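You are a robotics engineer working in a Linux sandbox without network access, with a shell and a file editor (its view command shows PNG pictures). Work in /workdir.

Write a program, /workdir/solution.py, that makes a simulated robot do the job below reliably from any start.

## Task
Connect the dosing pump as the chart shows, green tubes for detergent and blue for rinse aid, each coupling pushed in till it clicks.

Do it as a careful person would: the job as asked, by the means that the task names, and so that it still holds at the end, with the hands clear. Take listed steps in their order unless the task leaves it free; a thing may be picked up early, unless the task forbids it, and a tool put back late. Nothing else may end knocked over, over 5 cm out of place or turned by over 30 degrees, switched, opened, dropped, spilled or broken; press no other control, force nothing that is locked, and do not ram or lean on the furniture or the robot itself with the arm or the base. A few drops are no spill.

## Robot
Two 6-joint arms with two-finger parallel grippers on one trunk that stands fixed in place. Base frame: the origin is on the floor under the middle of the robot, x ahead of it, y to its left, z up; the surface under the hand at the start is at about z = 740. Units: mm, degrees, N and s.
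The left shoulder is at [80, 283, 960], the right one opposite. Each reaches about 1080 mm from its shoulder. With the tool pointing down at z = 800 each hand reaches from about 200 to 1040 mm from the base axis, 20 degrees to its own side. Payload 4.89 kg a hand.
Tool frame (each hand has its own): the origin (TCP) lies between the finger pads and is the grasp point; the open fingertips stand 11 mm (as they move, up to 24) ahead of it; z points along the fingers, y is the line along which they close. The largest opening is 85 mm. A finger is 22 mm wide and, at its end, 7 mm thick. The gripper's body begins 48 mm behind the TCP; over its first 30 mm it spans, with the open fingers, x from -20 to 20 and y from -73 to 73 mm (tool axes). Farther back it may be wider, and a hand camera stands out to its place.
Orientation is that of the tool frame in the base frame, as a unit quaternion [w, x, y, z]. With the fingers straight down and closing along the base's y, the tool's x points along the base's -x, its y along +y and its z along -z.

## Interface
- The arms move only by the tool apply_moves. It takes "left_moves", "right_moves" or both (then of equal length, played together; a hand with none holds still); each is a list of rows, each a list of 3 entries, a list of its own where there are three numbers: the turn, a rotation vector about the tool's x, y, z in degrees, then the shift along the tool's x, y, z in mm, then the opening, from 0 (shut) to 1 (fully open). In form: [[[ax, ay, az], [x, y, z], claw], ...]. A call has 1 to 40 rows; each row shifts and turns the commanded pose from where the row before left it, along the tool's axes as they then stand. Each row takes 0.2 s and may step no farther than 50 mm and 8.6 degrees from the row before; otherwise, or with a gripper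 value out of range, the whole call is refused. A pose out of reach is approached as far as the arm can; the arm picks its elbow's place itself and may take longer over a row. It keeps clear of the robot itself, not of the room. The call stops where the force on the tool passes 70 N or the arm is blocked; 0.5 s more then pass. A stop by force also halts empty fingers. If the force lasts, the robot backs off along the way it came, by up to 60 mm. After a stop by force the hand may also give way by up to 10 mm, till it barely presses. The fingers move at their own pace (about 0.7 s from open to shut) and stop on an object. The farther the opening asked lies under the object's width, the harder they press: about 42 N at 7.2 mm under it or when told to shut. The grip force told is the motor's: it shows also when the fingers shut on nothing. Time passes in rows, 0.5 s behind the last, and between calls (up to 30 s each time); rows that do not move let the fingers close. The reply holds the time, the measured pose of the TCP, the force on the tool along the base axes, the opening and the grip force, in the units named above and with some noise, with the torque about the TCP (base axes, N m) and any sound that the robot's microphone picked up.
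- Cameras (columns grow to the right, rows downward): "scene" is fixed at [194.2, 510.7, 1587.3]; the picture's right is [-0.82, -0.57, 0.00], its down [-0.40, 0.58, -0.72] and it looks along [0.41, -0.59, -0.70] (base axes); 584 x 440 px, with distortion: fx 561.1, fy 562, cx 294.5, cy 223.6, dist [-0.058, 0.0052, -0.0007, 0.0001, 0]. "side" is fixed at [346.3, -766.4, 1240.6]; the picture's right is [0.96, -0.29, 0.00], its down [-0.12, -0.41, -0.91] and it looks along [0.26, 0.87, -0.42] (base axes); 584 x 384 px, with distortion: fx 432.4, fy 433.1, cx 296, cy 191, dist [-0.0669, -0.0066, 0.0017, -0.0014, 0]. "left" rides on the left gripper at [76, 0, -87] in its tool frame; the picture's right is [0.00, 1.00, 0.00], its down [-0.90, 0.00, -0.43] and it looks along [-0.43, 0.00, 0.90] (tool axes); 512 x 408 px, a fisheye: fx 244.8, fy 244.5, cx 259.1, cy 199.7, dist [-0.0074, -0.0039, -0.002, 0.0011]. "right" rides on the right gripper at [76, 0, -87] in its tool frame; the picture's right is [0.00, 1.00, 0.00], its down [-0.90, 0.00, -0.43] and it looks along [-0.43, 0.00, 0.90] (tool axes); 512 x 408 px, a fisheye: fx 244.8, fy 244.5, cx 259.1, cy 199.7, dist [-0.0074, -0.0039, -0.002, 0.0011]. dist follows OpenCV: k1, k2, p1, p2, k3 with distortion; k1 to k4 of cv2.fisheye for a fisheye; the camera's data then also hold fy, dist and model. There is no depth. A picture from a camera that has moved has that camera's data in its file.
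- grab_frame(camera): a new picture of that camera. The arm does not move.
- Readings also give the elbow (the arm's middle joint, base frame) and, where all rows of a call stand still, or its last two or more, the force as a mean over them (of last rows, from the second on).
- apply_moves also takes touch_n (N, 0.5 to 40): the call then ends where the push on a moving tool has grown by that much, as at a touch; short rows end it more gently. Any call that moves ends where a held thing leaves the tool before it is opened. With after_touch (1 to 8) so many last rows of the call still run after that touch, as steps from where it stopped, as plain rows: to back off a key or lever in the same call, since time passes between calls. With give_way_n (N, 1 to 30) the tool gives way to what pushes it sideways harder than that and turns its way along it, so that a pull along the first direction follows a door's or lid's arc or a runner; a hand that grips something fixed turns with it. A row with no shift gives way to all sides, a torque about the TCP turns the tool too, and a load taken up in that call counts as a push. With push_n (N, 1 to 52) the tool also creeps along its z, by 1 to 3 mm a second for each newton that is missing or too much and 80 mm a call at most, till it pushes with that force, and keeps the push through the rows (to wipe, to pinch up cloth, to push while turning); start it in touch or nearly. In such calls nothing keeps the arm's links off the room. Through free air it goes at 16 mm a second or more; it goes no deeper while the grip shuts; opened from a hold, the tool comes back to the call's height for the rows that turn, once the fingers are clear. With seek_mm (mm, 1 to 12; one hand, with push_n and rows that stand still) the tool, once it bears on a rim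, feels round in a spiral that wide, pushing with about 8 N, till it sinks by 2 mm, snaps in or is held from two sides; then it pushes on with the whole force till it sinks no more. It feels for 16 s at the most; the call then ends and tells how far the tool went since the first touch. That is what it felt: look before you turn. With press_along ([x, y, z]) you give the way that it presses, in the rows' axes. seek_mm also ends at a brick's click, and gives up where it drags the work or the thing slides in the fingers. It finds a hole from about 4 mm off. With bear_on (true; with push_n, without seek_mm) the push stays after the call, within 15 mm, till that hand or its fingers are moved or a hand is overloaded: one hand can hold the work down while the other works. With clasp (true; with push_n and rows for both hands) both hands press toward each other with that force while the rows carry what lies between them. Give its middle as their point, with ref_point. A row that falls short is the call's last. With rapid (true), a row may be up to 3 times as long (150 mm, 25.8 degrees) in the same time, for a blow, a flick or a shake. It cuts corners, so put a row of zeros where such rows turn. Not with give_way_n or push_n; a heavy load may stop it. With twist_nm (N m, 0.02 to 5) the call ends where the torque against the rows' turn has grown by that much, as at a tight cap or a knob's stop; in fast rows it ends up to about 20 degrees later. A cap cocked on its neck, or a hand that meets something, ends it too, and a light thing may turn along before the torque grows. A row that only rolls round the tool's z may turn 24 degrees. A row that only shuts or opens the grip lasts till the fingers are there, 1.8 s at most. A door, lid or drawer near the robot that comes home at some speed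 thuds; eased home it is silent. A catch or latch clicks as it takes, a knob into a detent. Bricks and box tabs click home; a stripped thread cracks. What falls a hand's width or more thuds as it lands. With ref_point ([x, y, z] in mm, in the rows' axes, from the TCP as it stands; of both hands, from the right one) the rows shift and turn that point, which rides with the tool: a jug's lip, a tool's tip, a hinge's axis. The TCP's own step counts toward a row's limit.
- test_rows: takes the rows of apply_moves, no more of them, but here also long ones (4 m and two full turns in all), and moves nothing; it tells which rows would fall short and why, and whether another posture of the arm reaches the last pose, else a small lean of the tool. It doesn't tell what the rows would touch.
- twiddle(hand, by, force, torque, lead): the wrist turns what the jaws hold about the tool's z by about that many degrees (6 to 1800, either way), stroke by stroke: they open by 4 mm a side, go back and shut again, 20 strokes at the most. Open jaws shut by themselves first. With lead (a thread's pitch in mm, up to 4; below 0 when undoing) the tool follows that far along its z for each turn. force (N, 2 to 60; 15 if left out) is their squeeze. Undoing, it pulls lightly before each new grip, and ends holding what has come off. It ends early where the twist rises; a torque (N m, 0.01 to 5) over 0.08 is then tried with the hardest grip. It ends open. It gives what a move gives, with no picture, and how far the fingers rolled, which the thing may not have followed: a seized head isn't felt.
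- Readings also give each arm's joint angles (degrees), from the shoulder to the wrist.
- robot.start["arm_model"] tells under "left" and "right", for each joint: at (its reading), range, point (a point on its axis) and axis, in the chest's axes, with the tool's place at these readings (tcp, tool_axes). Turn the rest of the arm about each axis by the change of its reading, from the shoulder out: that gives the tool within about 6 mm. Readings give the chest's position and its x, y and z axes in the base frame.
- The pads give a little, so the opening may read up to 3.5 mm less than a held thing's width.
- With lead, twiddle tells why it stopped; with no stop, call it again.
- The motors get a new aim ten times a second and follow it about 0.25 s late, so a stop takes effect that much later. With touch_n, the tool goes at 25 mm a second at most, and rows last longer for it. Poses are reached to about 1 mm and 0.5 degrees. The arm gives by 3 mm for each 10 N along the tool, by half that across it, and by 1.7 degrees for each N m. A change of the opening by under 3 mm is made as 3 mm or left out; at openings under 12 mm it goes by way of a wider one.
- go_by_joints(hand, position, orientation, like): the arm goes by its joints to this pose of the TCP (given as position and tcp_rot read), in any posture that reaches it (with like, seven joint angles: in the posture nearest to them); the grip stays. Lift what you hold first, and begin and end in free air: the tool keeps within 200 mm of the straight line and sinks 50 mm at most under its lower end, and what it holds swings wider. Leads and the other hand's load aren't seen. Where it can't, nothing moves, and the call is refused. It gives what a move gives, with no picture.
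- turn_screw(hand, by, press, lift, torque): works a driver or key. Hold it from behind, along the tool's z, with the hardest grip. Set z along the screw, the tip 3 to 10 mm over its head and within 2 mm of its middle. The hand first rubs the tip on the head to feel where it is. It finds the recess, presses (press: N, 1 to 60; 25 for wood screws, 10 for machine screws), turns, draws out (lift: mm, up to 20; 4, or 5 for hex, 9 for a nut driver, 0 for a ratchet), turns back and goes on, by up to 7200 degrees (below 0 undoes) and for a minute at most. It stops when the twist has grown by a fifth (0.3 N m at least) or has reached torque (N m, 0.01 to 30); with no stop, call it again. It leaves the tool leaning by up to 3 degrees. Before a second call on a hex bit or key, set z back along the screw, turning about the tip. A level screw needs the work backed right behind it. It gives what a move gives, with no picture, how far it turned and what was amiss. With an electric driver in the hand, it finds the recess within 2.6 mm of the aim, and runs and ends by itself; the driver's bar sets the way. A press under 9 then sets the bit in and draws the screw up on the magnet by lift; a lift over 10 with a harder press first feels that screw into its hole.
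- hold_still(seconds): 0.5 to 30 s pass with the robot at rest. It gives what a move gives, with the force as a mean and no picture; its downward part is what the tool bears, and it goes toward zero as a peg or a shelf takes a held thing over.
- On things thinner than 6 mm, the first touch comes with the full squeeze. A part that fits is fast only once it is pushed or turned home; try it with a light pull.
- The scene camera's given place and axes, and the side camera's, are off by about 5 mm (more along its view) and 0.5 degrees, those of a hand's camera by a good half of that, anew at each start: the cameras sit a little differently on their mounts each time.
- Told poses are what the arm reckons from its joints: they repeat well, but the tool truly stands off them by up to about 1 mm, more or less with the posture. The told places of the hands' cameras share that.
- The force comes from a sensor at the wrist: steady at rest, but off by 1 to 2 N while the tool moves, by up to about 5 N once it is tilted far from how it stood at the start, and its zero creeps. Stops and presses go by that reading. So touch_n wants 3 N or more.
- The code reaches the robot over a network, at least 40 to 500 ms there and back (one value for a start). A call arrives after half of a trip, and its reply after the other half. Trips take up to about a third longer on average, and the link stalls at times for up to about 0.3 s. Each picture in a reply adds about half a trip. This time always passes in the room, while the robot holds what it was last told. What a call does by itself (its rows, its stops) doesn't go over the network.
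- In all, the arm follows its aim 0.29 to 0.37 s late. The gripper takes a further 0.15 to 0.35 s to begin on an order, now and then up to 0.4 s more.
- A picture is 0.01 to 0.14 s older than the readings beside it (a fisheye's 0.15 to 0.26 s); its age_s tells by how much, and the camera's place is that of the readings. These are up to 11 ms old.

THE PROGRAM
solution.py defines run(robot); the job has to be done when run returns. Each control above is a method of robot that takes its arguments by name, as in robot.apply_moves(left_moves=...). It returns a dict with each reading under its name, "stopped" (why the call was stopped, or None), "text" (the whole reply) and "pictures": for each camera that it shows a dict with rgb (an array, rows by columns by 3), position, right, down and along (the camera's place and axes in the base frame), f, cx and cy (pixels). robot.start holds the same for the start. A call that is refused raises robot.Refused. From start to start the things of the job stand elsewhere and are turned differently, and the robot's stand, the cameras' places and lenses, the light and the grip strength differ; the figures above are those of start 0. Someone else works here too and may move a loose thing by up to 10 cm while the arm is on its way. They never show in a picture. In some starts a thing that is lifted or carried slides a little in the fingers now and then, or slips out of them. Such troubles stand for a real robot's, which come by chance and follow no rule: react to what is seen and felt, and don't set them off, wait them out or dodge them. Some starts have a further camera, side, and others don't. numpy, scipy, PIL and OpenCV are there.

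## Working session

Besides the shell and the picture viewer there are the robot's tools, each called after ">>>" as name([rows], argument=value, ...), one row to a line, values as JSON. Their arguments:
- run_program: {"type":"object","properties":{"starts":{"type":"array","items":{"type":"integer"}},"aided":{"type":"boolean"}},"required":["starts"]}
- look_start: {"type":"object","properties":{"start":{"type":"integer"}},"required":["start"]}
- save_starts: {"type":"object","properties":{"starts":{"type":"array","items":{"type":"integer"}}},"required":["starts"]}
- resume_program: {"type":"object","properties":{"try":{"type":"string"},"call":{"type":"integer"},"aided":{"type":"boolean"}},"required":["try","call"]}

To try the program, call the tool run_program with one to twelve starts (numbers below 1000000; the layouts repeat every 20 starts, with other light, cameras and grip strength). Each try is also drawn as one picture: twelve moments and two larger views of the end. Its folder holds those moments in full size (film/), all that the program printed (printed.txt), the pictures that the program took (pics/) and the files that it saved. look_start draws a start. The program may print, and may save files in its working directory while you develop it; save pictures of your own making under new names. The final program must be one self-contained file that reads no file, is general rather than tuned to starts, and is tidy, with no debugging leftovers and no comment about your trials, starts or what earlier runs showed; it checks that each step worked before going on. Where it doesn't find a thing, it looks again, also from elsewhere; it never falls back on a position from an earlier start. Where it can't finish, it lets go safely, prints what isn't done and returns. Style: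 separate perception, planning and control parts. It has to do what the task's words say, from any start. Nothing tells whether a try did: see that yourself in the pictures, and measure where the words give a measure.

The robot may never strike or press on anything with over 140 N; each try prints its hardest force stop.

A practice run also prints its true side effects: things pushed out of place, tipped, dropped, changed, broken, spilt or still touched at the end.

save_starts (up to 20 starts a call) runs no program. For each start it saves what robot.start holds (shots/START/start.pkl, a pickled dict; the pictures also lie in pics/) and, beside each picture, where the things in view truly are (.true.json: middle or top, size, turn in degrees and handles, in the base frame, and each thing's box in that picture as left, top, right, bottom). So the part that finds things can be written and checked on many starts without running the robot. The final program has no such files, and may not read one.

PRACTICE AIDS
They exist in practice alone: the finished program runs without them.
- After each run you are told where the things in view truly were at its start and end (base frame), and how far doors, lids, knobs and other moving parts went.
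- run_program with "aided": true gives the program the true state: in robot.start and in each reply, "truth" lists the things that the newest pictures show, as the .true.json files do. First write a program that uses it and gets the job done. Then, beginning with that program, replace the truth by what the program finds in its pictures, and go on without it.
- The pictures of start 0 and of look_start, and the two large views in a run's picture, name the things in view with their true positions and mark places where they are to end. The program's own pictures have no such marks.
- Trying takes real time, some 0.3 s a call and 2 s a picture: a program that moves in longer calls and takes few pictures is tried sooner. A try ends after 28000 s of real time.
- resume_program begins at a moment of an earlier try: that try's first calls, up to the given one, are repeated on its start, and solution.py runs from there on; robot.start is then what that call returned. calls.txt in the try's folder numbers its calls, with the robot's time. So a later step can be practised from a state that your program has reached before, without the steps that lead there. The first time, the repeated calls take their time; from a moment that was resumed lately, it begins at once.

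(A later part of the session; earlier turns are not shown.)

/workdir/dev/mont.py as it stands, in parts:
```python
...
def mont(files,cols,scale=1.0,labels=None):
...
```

View /workdir/view/a.png

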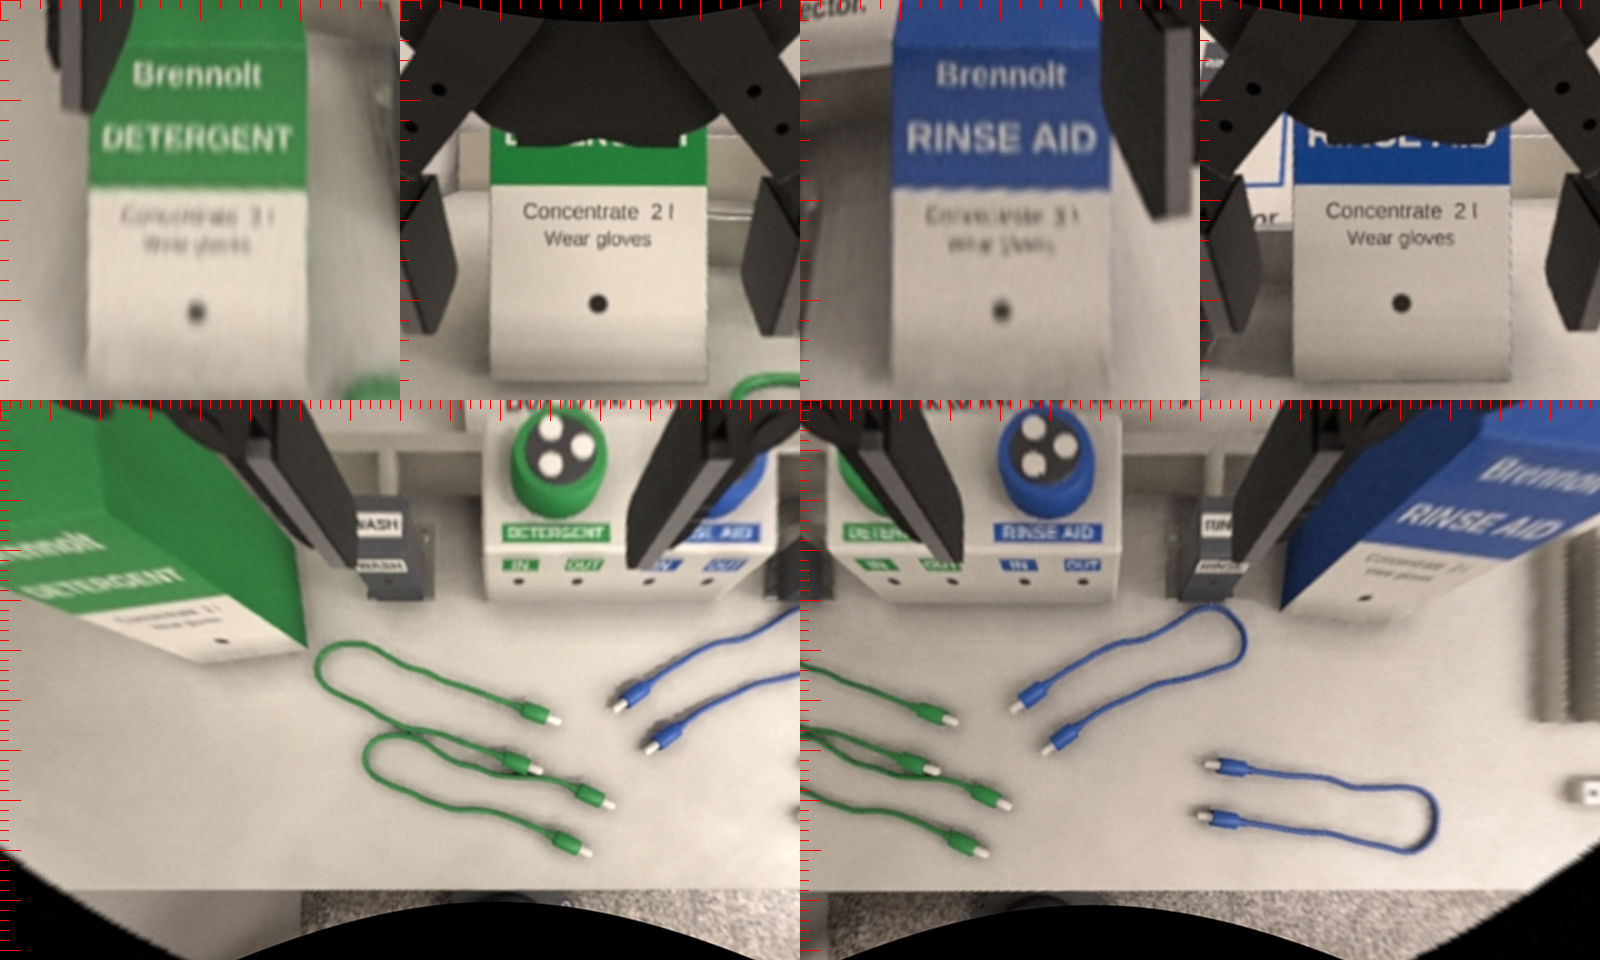

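```bash
cd /workdir; ls; ls dev src runs; cat src/p0_head.py; cat src/p1_view.py
```

```text
dev
pics
runs
shots
solution.py
src
start0
view
dev:
base.py
cam.py
cpl.py
e1.py
e2.py
e3.py
e4.py
e5.py
geo.py
lib.py
mont.py
snaps.py

runs:
002_start3
003_start3
004_start3
005_start2
006_start0
006_start1
006_start2
006_start3
006_start4
006_start5
006_start6
006_start7
006_start8
006_start9

src:
p0_head.py
p1_view.py
"""Connects the dosing pump: each box to its pump's IN, each OUT to its injector.

Parts: geometry, perception (hand cameras only), planning, control, and the job.
Units are mm, degrees and N, in the base frame unless a name says otherwise.
"""
import itertools
import math
from dataclasses import dataclass, field, replace

import cv2
import numpy as np
from scipy import ndimage
from scipy.spatial import cKDTree
from scipy.spatial.transform import Rotation

TABLE_Z = 740.0
UP = np.array([0.0, 0.0, 1.0])


# ----------------------------------------------------------------------------
# Geometry
# ----------------------------------------------------------------------------

def unit(v):
    v = np.asarray(v, float)
    return v / (np.linalg.norm(v, axis=-1, keepdims=True) + 1e-12)


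def wrap(degrees):
    return (degrees + 180.0) % 360.0 - 180.0


def level(heading):
    """The level unit vector with this heading."""
    return np.array([math.cos(math.radians(heading)), math.sin(math.radians(heading)), 0.0])


def heading_of(v):
    return math.degrees(math.atan2(v[1], v[0]))


def axes(heading, pitch=0.0):
    """Columns forward, left and up for headings and pitches (nose up is positive)."""
    h, p = np.broadcast_arrays(np.radians(heading), np.radians(pitch))
    ch, sh, cp, sp = np.cos(h), np.sin(h), np.cos(p), np.sin(p)
    rows = [[ch * cp, -sh, -ch * sp], [sh * cp, ch, -sh * sp], [sp, 0 * h, cp]]
    return np.stack([np.stack(row, -1) for row in rows], -2)


@dataclass
class Frame:
    """The place of a thing: its origin and the way that its x axis points."""
    origin: np.ndarray
    heading: float = 0.0
    pitch: float = 0.0

    @property
    def axes(self):
        return axes(self.heading, self.pitch)

    @property
    def forward(self):
        return self.axes[:, 0]

    def at(self, *point):
        return self.to_base(np.array(point, float))

    def to_base(self, points):
        return np.asarray(points, float) @ self.axes.T + self.origin

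    def to_local(self, points):
        return (np.asarray(points, float) - self.origin) @ self.axes

    def shifted(self, *point):
        return Frame(self.at(*point), self.heading, self.pitch)


# ----------------------------------------------------------------------------
# Perception: pictures, and fitting outlines to them
# ----------------------------------------------------------------------------

class View:
    """One fisheye picture, with the camera's place and axes in some frame."""

    def __init__(self, picture, position, rotation):
        self.picture = picture
        self.position = np.asarray(position, float)
        self.rotation = rotation
        self.focal = np.array([picture["f"], picture.get("fy", picture["f"])])
        self.centre = np.array([picture["cx"], picture["cy"]])
        self.dist = np.asarray(picture["dist"], float)
        self.channels = {}

    def _stretch(self, angle):
        k, a = self.dist, angle * angle
        return 1 + a * (k[0] + a * (k[1] + a * (k[2] + a * k[3])))

    def project(self, points):
        q = (np.asarray(points, float) - self.position) @ self.rotation
        radius = np.hypot(q[..., 0], q[..., 1]) + 1e-9
        angle = np.arctan2(radius, q[..., 2])
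        scale = angle * self._stretch(angle) / radius
        return q[..., :2] * scale[..., None] * self.focal + self.centre

    def ray(self, pixels):
        m = (np.asarray(pixels, float) - self.centre) / self.focal
        radius = np.linalg.norm(m, axis=-1, keepdims=True) + 1e-9
        angle = radius
        for _ in range(5):
            angle = radius / self._stretch(angle)
        return np.concatenate([m / radius * np.sin(angle), np.cos(angle)], -1) @ self.rotation.T

    def channel(self, name):
        """'light' and 'dark' are log brightness; 'green' and 'blue' are 0 on anything grey
        and about 1 on a well lit tube; 'green hue' and 'blue hue' are so in shadow too."""
        if not self.channels:
            rgb = np.asarray(self.picture["rgb"], np.float32)
            high, low = rgb.max(2), rgb.min(2)
            grey = (high - low < 0.3 * high) & (high < 250) & (high > 0.6 * np.percentile(high, 75))
            white = np.median(rgb[grey], axis=0)
            cast = np.median(rgb[grey] / rgb[grey].mean(1, keepdims=True), axis=0)
            r, g, b = np.moveaxis(rgb / (cast * white.mean()), 2, 0).astype(np.float32)
            mean = (r + g + b) / 3
            green, blue = g - np.maximum(r, b), b - (r + g) / 2
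            self.channels = {"light": np.log(mean + 0.08), "dark": -np.log(mean + 0.08),
                             "plain": mean, "shade": -mean,
                             "green": green / 0.3, "blue": blue / 0.45,
                             "green hue": green / (mean + 0.08) / 0.65,
                             "blue hue": blue / (mean + 0.08) / 0.85}
        return self.channels[name]

    def sample(self, name, pixels):
        pixels = np.asarray(pixels, float)
        flat = pixels.reshape(-1, 2)
        values = ndimage.map_coordinates(self.channel(name), [flat[:, 1], flat[:, 0]], order=1,
                                         mode="nearest")
        return values.reshape(pixels.shape[:-1])


@dataclass
class Outline:
    """Points on edges of a thing, in its own frame, where a channel falls off outward."""
    channel: str
    points: np.ndarray
    tangents: np.ndarray
    outward: np.ndarray
    weight: float = 1.0


def segment(channel, start, end, outward, count=8, weight=1.0):
    points = np.linspace(start, end, count)
    tangents = np.tile(unit(np.subtract(end, start)), (count, 1))
    return Outline(channel, points, tangents, np.tile(unit(outward), (count, 1)), weight)


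def arc(channel, centre, first, second, radius, span=(0, 360), count=20, weight=1.0):
    angle = np.radians(np.linspace(*span, 2 * count + 1)[1::2])[:, None]
    outward = np.cos(angle) * first + np.sin(angle) * second
    tangents = np.cos(angle) * second - np.sin(angle) * first
    return Outline(channel, centre + radius * outward, tangents, outward, weight)


def edge_contrasts(view, outline, frame, origins, rotations, reach):
    """The fall of the channel across each point of an outline, for many poses near a frame."""
    points = frame.to_base(outline.points)
    pixels = view.project(points)
    along = unit(view.project(points + 0.1 * outline.tangents @ frame.axes.T) - pixels)
    normals = np.column_stack([along[:, 1], -along[:, 0]])
    out = view.project(points + 0.1 * outline.outward @ frame.axes.T) - pixels
    normals *= np.sign(np.sum(normals * out, 1, keepdims=True))
    pixels = view.project(outline.points @ rotations.transpose(0, 2, 1) + origins[:, None])
    steps = np.array([0.4, 1.0])[:, None, None, None] * reach * normals
    inside = view.sample(outline.channel, pixels - steps)
    return np.mean(inside - view.sample(outline.channel, pixels + steps), 0)


def contrast(view, outlines, frame, reach=2.0):
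    """The mean fall across each outline with the thing at this frame."""
    return np.array([edge_contrasts(view, outline, frame, frame.origin[None], frame.axes[None],
                                    reach).mean() for outline in outlines])


def fit(views, outlines_of, frame, spread, reach=5.0, rounds=14, samples=200):
    """Moves a frame till the thing's outlines lie on the pictures' edges (cross-entropy search).

    spread is the doubt about the frame: forward, left, up, heading and pitch.
    """
    random = np.random.default_rng(0)
    start, spread = frame, np.asarray(spread, float)
    mean, cover = np.zeros(5), np.eye(5)
    for turn in range(rounds):
        tries = random.multivariate_normal(mean, cover, samples)
        tries[0] = mean
        moves = tries * spread
        origins = start.to_base(moves[:, :3])
        rotations = axes(start.heading + moves[:, 3], start.pitch + moves[:, 4])
        width = max(1.6, reach * 0.78 ** turn)
        score = sum(outline.weight * edge_contrasts(view, outline, frame, origins, rotations,
                                                    width).sum(1)
                    for view in views for outline in outlines_of(view, frame))
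        score = score - 0.002 * abs(score.max()) * np.sum(tries ** 2, 1)
        best = tries[np.argsort(-score)[:samples // 8]]
        cover = 0.15 * cover + 0.85 * (best - mean).T @ (best - mean) / len(best) + 1e-9 * np.eye(5)
        mean = best.mean(0)
        move = mean * spread
        frame = Frame(start.to_base(move[:3]), start.heading + move[3], start.pitch + move[4])
    return frame


def finger_outlines(view=None, frame=None):
    """The edges of the open fingertips that stand against the background, in the tool frame."""
    outlines = []
    for side in (1, -1):
        y = 42.6 * side
        outlines += [segment("shade", (9, y, 9), (-7, y, 9), (0, -side, 1), 12),
                     segment("shade", (-11, y, 5), (-11, y, -22), (-1, -side, 0), 16),
                     segment("shade", (11, y + side, 9), (11, y + 6 * side, 9), (1, 0, 1), 12)]
    return outlines


def camera_offset(picture, position, rotation):
    """How far a hand camera truly sits from its told place (tool frame), by the open fingers."""
    view = View(picture, position, rotation)
    frame = fit([view], finger_outlines, Frame(np.zeros(3)), (3, 3, 3, 0, 0), reach=9, rounds=18)
    return -frame.origin, contrast(view, finger_outlines(), frame).min()
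```

```bash
cd /workdir; cat dev/base.py; cat dev/lib.py; cat dev/geo.py; cat dev/cpl.py; cat dev/snaps.py; cat dev/mont.py; cat dev/e5.py
```

```text
import math, pickle, time
import numpy as np, cv2
from scipy.spatial.transform import Rotation as Rot

TABLE=740.
def unit(v):
    v=np.asarray(v,float); return v/np.linalg.norm(v)
def quat_R(q):
    return Rot.from_quat([q[1],q[2],q[3],q[0]]).as_matrix()
def tool_R(heading,tilt,flip=False):
    """heading deg: the way the tool leans toward; tilt from straight down; camera behind unless flip"""
    h,t=np.radians([heading,tilt])
    f=np.array([np.cos(h),np.sin(h),0]);up=np.array([0,0,1.])
    z=f*np.sin(t)-up*np.cos(t); x=-f*np.cos(t)-up*np.sin(t)
    if flip: x=-x
    return np.column_stack([x,np.cross(z,x),z])
class Dev:
    def __init__(s,robot):
        s.r=robot; s.last=dict(robot.start); s.claw={'left':1.,'right':1.}; s.n=0; s.log=[]
    def upd(s,rep):
        s.last.update(rep); return rep
    def pose(s,h):
        return np.array(s.last[h+'_position'],float),quat_R(s.last[h+'_tcp_rot'])
    def rows(s,p,R,p1,R1,claw,step=45,turn=8):
        rv=Rot.from_matrix(R.T@R1).as_rotvec()
        n=max(1,math.ceil(np.linalg.norm(p1-p)/step),math.ceil(np.degrees(np.linalg.norm(rv))/turn))
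        out=[]
        for i in range(n):
            Ri=R@Rot.from_rotvec(rv*i/n).as_matrix()
            out.append([np.degrees(rv/n).tolist(),(Ri.T@(p1-p)/n).tolist(),float(claw)])
        return out
    def go(s,h,p1,R1=None,claw=None,step=45,turn=8,**kw):
        p,R=s.pose(h)
        if claw is not None: s.claw[h]=claw
        rows=s.rows(p,R,np.array(p1,float),R if R1 is None else R1,s.claw[h],step,turn)
        for i in range(0,len(rows),40):
            rep=s.upd(s.r.apply_moves(**{h+'_moves':rows[i:i+40]},**kw))
            if rep['stopped']: print('STOPPED',rep['stopped']);break
        return rep
    def grip(s,h,claw):
        s.claw[h]=claw
        return s.upd(s.r.apply_moves(**{h+'_moves':[[[0,0,0],[0,0,0],claw]]}))
    def snap(s,cam,tag=''):
        rep=s.upd(s.r.grab_frame(camera=cam))
        pic=rep['pictures'][cam]
        d=dict(pic=pic,tag=tag,cam=cam,state={k:v for k,v in s.last.items() if k not in('pictures','arm_model')})
        pickle.dump(d,open(f'snap{s.n:03d}.pkl','wb')); s.n+=1
        return pic
def brief(rep,h):
    extra=[l for l in rep['text'].split('\n') if not l.startswith(('left_','right_','chest','clock','right joints','left joints'))]
    print(h,'t',rep['clock'],'p',rep[h+'_position'],'F',rep[h+'_ft_force'],'T',rep[h+'_torque'],'w',rep[h+'_gripper_width'],'g',rep[h+'_gripper_force'],'stop',rep['stopped'],extra)
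def couplings(truth,col):
    out=[]
    tubes=[t for t in truth if t['name']==col+' dosing tube']
    for t in truth:
        if t['name']==col+' coupling':
            c=np.array(t['centre']);cs=np.array([k for u in tubes for k in u['corners']])
            k=cs[np.argmin(np.abs(np.linalg.norm(cs-c,axis=1)-23))]
            out.append((c,unit(c-k)))
    return out
import sys,glob,pickle,json,time
sys.path.insert(0,'/workdir/dev')
from mont import mont
from snaps import load
for _f in sorted(glob.glob('/workdir/src/p*.py')): exec(compile(open(_f).read(),_f,'exec'))
def quat_R(q): return Rotation.from_quat([q[1],q[2],q[3],q[0]]).as_matrix()
def camR(pic):
    u,_,vt=np.linalg.svd(np.column_stack([pic['right'],pic['down'],pic['along']]).astype(float));return u@vt
MR=np.array([[0,-.9027,-.4303],[1,0,0],[0,-.4303,.9027]]);MP=np.array([76.,0,-86.7])
def calib(S,h):
    P=[x['pic'] for x in S if x['cam']==h and x['state'][h+'_gripper_width']>84]
    pic=dict(P[0],rgb=np.max([p['rgb'] for p in P],0))
    return camera_offset(pic,MP,MR)
def mkview(x,off):
    h=x['cam'];R=camR(x['pic']);Rt=R@MR.T
    return View(x['pic'],np.array(x['state'][h+'_position'])+Rt@(MP+off),R)
def warp(v,o,ex,ey,w,h):
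    j,i=np.meshgrid(np.arange(w),np.arange(h))
    uv=v.project(np.asarray(o,float)+j[...,None]*np.asarray(ex,float)+i[...,None]*np.asarray(ey,float)).astype(np.float32)
    return cv2.remap(np.asarray(v.picture['rgb']),uv[...,0],uv[...,1],cv2.INTER_CUBIC)[...,::-1].copy()
def draw(v,outl,frame,im=None,k=2,col=(0,0,255)):
    if im is None: im=cv2.resize(np.asarray(v.picture['rgb'])[...,::-1],None,fx=k,fy=k,interpolation=cv2.INTER_CUBIC)
    for o in outl:
        for p in (v.project(frame.to_base(o.points))+.5)*k-.5: cv2.circle(im,tuple((p*16).round().astype(int).tolist()),10,col,-1,cv2.LINE_AA,4)
    return im
from lib import *
Y=np.array([0,1.,0])
def hole(y=0,r=4.7): return arc('dark',np.array([0,y,0.]),Y,UP,r,count=16)
def rect(ch,y,z,w,h,n=5):
    return [segment(ch,(0,y-w*.9,z+s*h),(0,y+w*.9,z+s*h),(0,0,s),n) for s in(1,-1)]+[segment(ch,(0,y+s*w,z-h*.8),(0,y+s*w,z+h*.8),(0,s,0),3) for s in (1,-1)]
def pumpo(v=None,f=None):
    o=[]
    for y,c in((84,'green'),(32,'green'),(-32,'blue'),(-84,'blue')): o+=[hole(y)]+rect(c,y,22,14.5,7)
    return o
def gridfind(vs,ofn,c,span,step,reach,heads=(0,)):
    g=np.array(list(itertools.product(*[np.arange(-s,s+.1,step) if s else [0] for s in span])))+c
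    best=None
    for hd in heads:
        f=Frame(np.array(c,float),hd);R=np.repeat(axes(hd)[None],len(g),0)
        sc=sum(edge_contrasts(v,o,f,g,R,reach).sum(1) for v in vs for o in ofn())
        if best is None or sc.max()>best[0]: best=(sc.max(),Frame(g[sc.argmax()],hd))
    return best[1]
if __name__=='__main__':
  for s in range(10):
    S=load(f'runs/006_start{s}');T=pickle.load(open(f'runs/006_start{s}/truth.pkl','rb'))
    off={h:calib(S,h)[0] for h in('left','right')};V=[mkview(x,off[x['cam']]) for x in S]
    bx={t['name'][0]:t for t in T if t['name'].endswith('box')}
    mid=(np.array(bx['d']['centre'])+bx['r']['centre'])/2
    f0=gridfind([V[4],V[5],V[10],V[11]],pumpo,[mid[0]-25,mid[1],778],(40,40,0),3,4,(-6,-3,0,3,6))
    out=f'{s} '
    for k,b in((2,'d'),(8,'r')):
        f=fit([V[k],V[k+2],V[k+3],V[k+4]],pumpo,f0,(4,3,3,2,0),rounds=20)
        sg=1 if k==2 else -1
        inj=lambda v=None,f=None:[hole(0,4.2)]+rect('light',0,21.5,21,7)
        g=gridfind([V[k+4]],inj,f.at(0,sg*200,0),(20,30,0),2,3,(f.heading,))
        g=fit([V[k+2],V[k+3],V[k+4]],inj,g,(3,3,0,0,0))
        B=Frame(np.array(bx[b]['centre']),bx[b]['yaw']+90)
        h=fit([V[k+5]],lambda v,f:[hole()],Frame(B.at(-55,0,-46),B.heading),(0,3,3,0,0))
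        out+=f"pump {f.origin.round(1)} {f.heading:.1f} inj {f.to_local(g.origin).round(1)[:2]} box {f.to_local(B.origin).round()[:2]} {B.heading-f.heading:.0f} hole {B.to_local(h.origin).round(1)[1:]+[0,825]} | "
    print(out)
from lib import *
FORWARD=np.array([1.,0,0])
def coupling_outlines(colour,view,frame):
    eye=frame.to_local(view.position)
    near=unit(eye*[0,1,1]); side=np.cross(near,FORWARD)
    graze=8.0/np.linalg.norm(eye[1:])
    outlines=[segment(colour,8*(s*side+graze*near)-2*FORWARD,8*(s*side+graze*near)-21*FORWARD,s*side,8) for s in(1,-1)]
    if eye[0]<0: front=[arc(colour,-0.3*FORWARD,near,side,7.7,(-70,70),9)]
    else: front=[arc(colour,0*FORWARD,-near,s*side,7.5,(42,75),2) for s in(1,-1)]+[arc(colour,0*FORWARD,near,side,4.5,(-50,50),5)]
    outlines.append(Outline(colour,np.vstack([o.points for o in front]),np.vstack([o.tangents for o in front]),np.tile(FORWARD,(9,1))))
    sight=unit(eye+24*FORWARD); back=unit(np.cross(np.cross(sight,-FORWARD),sight))
    turn=np.radians([25,40,55])[:,None]
    out=np.vstack([np.cos(turn)*s*side+np.sin(turn)*back for s in(1,-1)])
    rims=np.stack([x*FORWARD+r*unit(out*[0,1,1]) for x,r in((-22.5,8),(-24.5,6.8),(-26,5))])
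    pts=rims[np.argmax(np.sum(rims*out,2),0),np.arange(6)]
    outlines.append(Outline(colour,pts,np.cross(out,sight),out))
    return outlines
def truth_frames(T,col):
    out=[];cs=np.array([k for u in T if u['name']==col+' dosing tube' for k in u['corners']])
    for t in T:
        if t['name']==col+' coupling':
            c=np.array(t['centre']);k=cs[np.argmin(np.abs(np.linalg.norm(cs-c,axis=1)-23))];a=unit(c-k)
            out.append(Frame(c+10*a,heading_of(a)))
    return out
if __name__=='__main__':
  ims=[];E=[]
  for s in range(10):
    S=load(f'runs/006_start{s}');T=pickle.load(open(f'runs/006_start{s}/truth.pkl','rb'))
    off={h:calib(S,h)[0] for h in('left','right')};V=[mkview(x,off[x['cam']]) for x in S]
    for k,col in((2,'green'),(8,'blue')):
        es=[]
        for f0 in truth_frames(T,col):
            vs=[v for v in V[k:k+6] if np.linalg.norm(v.project(f0.origin)-[259,170])<200 and 10<v.project(f0.origin)[1]<215]
            if len(vs)<3: continue
            ofn=lambda v,f:coupling_outlines(col,v,f)
            f=fit(vs,ofn,f0,(3,3,3,5,3),rounds=18)
            es.append(np.r_[f0.to_local(f.origin),wrap(f.heading-f0.heading),f.pitch,(f.origin-f0.origin)[0]])
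            if len(ims)<24 and s in(3,4,5):
                v=min(vs,key=lambda v:np.linalg.norm(v.position-f.origin));u=v.project(f.at(-10,0,0)).astype(int)
                im=draw(v,ofn(v,f),f,k=4);im=cv2.copyMakeBorder(im,160,160,160,160,0);ims.append(im[u[1]*4:u[1]*4+320,u[0]*4:u[0]*4+320])
        if es: print(s,col,len(es),np.median(es,0).round(1));E+=es
  print(np.median(E,0).round(2),np.std(E,0).round(2))
  cv2.imwrite('view/a.png',mont(ims[:18],6))
import pickle,glob,sys,cv2,numpy as np
sys.path.insert(0,'/workdir/dev')
from mont import mont
def load(run):
    return [pickle.load(open(f,'rb')) for f in sorted(glob.glob(f'{run}/snap*.pkl'))]
if __name__=='__main__':
    run,cols,scale=sys.argv[1],int(sys.argv[2]),float(sys.argv[3])
    S=load(run)
    idx=[int(a) for a in sys.argv[4:]] or range(len(S))
    cv2.imwrite('/workdir/view/a.png',mont([S[i]['pic']['rgb'][...,::-1].copy() for i in idx],cols,scale,[f"{i} {S[i]['cam']} {S[i]['tag']}" for i in idx]))
import sys,cv2,numpy as np
def mont(files,cols,scale=1.0,labels=None):
    ims=[cv2.imread(f) if isinstance(f,str) else f for f in files]
    ims=[cv2.resize(i,None,fx=scale,fy=scale,interpolation=cv2.INTER_CUBIC if scale>1 else cv2.INTER_AREA) for i in ims]
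    h=max(i.shape[0] for i in ims);w=max(i.shape[1] for i in ims)
    rows=(len(ims)+cols-1)//cols
    out=np.zeros((rows*h,cols*w,3),np.uint8)
    for k,i in enumerate(ims):
        r,c=divmod(k,cols)
        out[r*h:r*h+i.shape[0],c*w:c*w+i.shape[1]]=i
        if labels: cv2.putText(out,str(labels[k]),(c*w+3,r*h+16),0,0.5,(0,255,255),1,cv2.LINE_AA)
    return out
if __name__=='__main__':
    out,cols,scale=sys.argv[1],int(sys.argv[2]),float(sys.argv[3])
    fs=sys.argv[4:]
    cv2.imwrite(out,mont(fs,cols,scale,[f[-34:] for f in fs]))
def run(robot):
    d=Dev(robot); T=robot.start['truth']
    pickle.dump(T,open('truth.pkl','wb'))
    bx={t['name'][0]:t for t in T if t['name'].endswith('box')}
    mid=(np.array(bx['d']['centre'])+bx['r']['centre'])/2; fx=mid[0]-25; cy=mid[1]
    R0=tool_R(0,0); R1=tool_R(0,28)
    def cam_at(h,c,R): d.go(h,np.array(c)-R@[76,0,-87],R)
    for h,s in(('left',1),('right',-1)):
        d.go(h,[560,s*220,1080],R0); d.snap(h,'over')
    d.go('right',[450,-480,1080],R0)
    for h,s,col,b in(('left',1,'green','d'),('right',-1,'blue','r')):
        cam_at(h,[fx-170,cy+s*100,1060],R0); d.snap(h,'tubeA')
        cam_at(h,[fx-200,cy+s*300,1090],R0); d.snap(h,'tubeB')
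        cam_at(h,[fx-230,cy,910],R1); d.snap(h,'pump')
        cam_at(h,[fx-200,cy+s*55,870],R1); d.snap(h,'pump2')
        cam_at(h,[fx-200,cy+s*190,870],R1); d.snap(h,'inj')
        bh=bx[b]['yaw']+90; n=np.array([np.cos(np.radians(bh)),np.sin(np.radians(bh)),0])
        port=np.array(bx[b]['centre'])-55*n; port[2]=780
        cam_at(h,port-200*n+[0,0,90],tool_R(bh,28)); d.snap(h,'box')
        cam_at(h,[fx-200,cy+s*200,1060],R0)
        d.go(h,[450,s*480,1080],R0)
```

```bash
cd /workdir; python3 - <<'E'
import sys; sys.path.insert(0,'dev')
from mont import mont
import cv2
cv2.imwrite('view/a.png',mont([f'shots/{i}/pics/000_scene.png' if __import__('os').path.exists(f'shots/{i}/pics/000_scene.png') else [f for f in __import__('glob').glob(f'shots/{i}/pics/*scene*.png')][0] for i in range(20)],4,0.8,[str(i) for i in range(20)]))
E
ls shots/0/pics; cat runs/005_start2/printed.txt | head -70
```

```text
000_left.json
000_left.png
000_left.true.json
000_right.json
000_right.png
000_right.true.json
000_scene.json
000_scene.png
000_scene.true.json
000_side.json
000_side.png
000_side.true.json
right t 10.0 p [489.9, -97.7, 766.9] F [-1.1, -0.2, 2.2] T [0.04, -0.13, -0.07] w 16.1 g 29.0 stop None []
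right t 29.2 p [626.9, -386.8, 798.0] F [-1.3, 1.0, -0.7] T [-0.08, -0.19, -0.11] w 15.6 g 28.7 stop None []
       [([716.0, -349.0, 825.0], -67.0)]
right t 30.1 p [628.7, -386.0, 797.9] F [-1.2, 1.1, -0.8] T [-0.11, -0.19, -0.11] w 15.6 g 29.1 stop None []
       [([716.0, -349.0, 825.0], -67.0)]
right t 30.9 p [631.4, -385.6, 798.1] F [-1.3, 1.1, -0.7] T [-0.1, -0.21, -0.11] w 15.6 g 28.8 stop None []
       [([716.0, -349.0, 825.0], -67.0)]
right t 31.7 p [632.4, -384.9, 797.9] F [-3.0, 1.3, -1.7] T [-0.07, -0.11, -0.07] w 15.6 g 28.6 stop None []
       [([716.0, -349.0, 825.0], -67.0)]
right t 32.5 p [633.9, -384.1, 798.2] F [-5.8, -0.2, -2.9] T [-0.13, -0.03, -0.07] w 15.6 g 28.7 stop None []
       [([716.0, -349.0, 825.0], -67.0)]
right t 33.4 p [634.7, -383.7, 798.1] F [-7.9, -0.9, -2.6] T [-0.17, -0.01, -0.09] w 15.6 g 29.3 stop None []
       [([716.0, -349.0, 825.0], -67.0)]
right t 34.2 p [637.0, -382.7, 798.3] F [-5.9, -0.1, -2.6] T [-0.16, 0.01, -0.07] w 15.6 g 28.2 stop None []
       [([716.0, -349.0, 825.0], -67.0)]
right t 35.0 p [637.8, -382.5, 798.1] F [-10.3, 0.1, -1.4] T [-0.18, 0.01, -0.04] w 15.6 g 28.9 stop None []
       [([716.0, -349.0, 825.0], -67.0)]
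right t 35.9 p [638.3, -382.2, 798.2] F [-12.0, -2.4, -1.4] T [-0.2, 0.05, -0.08] w 15.6 g 28.6 stop None []
       [([716.0, -349.0, 825.0], -67.0)]
right t 36.7 p [640.5, -381.6, 798.2] F [-14.0, -3.2, 0.6] T [-0.12, -0.03, -0.06] w 15.6 g 28.5 stop None []
       [([717.0, -349.0, 825.0], -67.0)]
right t 37.5 p [642.9, -380.7, 798.1] F [-11.9, -3.2, -1.4] T [-0.18, 0.1, -0.09] w 15.6 g 28.9 stop None []
       [([719.0, -348.0, 825.0], -67.0)]
right t 38.3 p [646.9, -379.4, 798.0] F [-5.5, -1.2, -3.0] T [-0.19, 0.05, -0.12] w 15.6 g 28.8 stop None []
       [([723.0, -346.0, 825.0], -67.0)]
right t 39.2 p [648.3, -378.2, 798.0] F [-6.0, -1.6, -3.0] T [-0.26, 0.0, -0.19] w 15.6 g 29.0 stop None []
       [([725.0, -345.0, 825.0], -67.0)]
right t 40.0 p [650.1, -377.4, 798.1] F [-4.8, -1.4, -3.9] T [-0.22, 0.09, -0.12] w 15.6 g 28.9 stop None []
       [([727.0, -344.0, 825.0], -67.0)]
right t 40.8 p [651.4, -376.6, 798.2] F [-3.4, -1.1, -7.1] T [-0.2, 0.23, -0.12] w 15.6 g 28.7 stop None []
       [([728.0, -344.0, 825.0], -67.0)]
right t 41.6 p [652.8, -376.2, 798.1] F [-9.7, -0.9, -3.1] T [-0.16, 0.09, -0.05] w 15.6 g 28.2 stop None []
       [([729.0, -343.0, 825.0], -67.0)]
right t 42.5 p [652.8, -375.3, 798.3] F [-14.1, -2.9, -2.5] T [-0.21, 0.12, -0.08] w 15.6 g 28.4 stop None []
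       [([729.0, -343.0, 825.0], -67.0)]
right t 43.3 p [653.7, -374.3, 798.3] F [-19.6, -2.6, -1.8] T [-0.22, 0.2, -0.03] w 15.6 g 28.9 stop None []
       [([730.0, -342.0, 825.0], -68.0)]
right t 44.1 p [655.7, -373.2, 798.3] F [-17.5, 0.0, -1.7] T [-0.22, 0.25, -0.05] w 15.6 g 28.7 stop None []
       [([730.0, -342.0, 825.0], -68.0)]
right t 45.0 p [657.1, -372.5, 798.5] F [-19.6, -2.0, -1.4] T [-0.18, 0.22, -0.05] w 15.6 g 28.3 stop None ['heard: snap']
       [([730.0, -342.0, 825.0], -68.0)]
right t 46.9 p [657.1, -372.5, 798.6] F [-1.2, 1.1, -1.1] T [-0.08, -0.22, -0.13] w 35.6 g 0.1 stop None []
```

View /workdir/view/a.png

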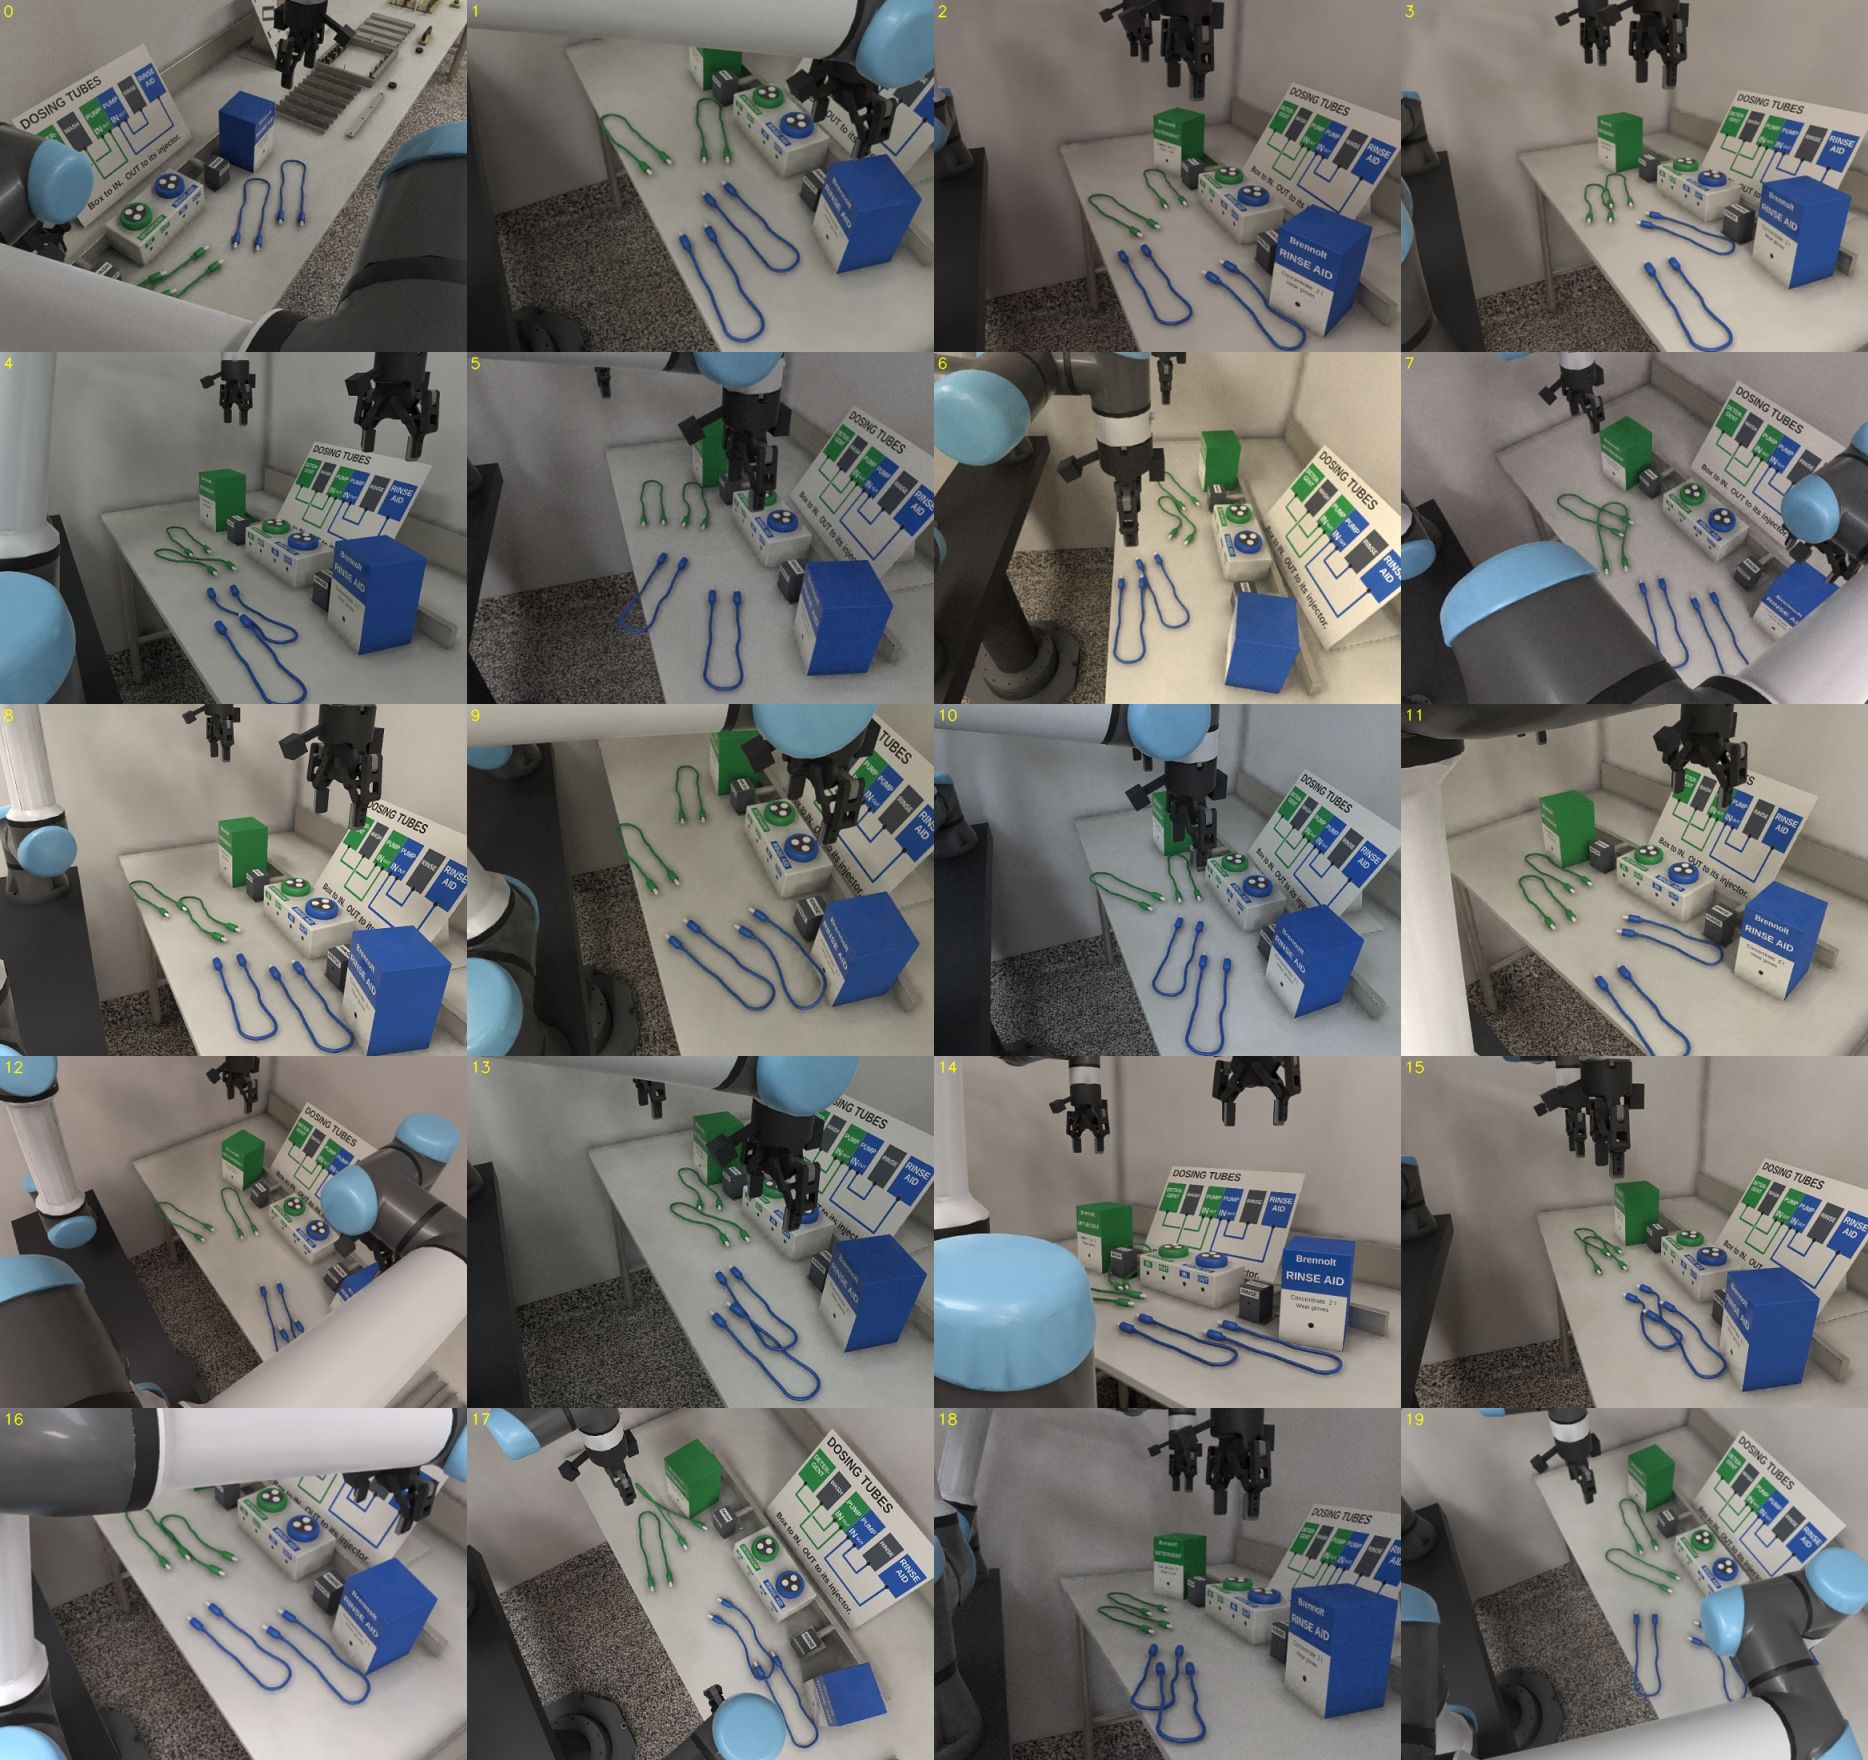

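```bash
cd /workdir; python3 dev/snaps.py runs/006_start3 4 0.9 0 1 2 3 4 5 6 7 8 9 12 13
```

```text
(no output)
```

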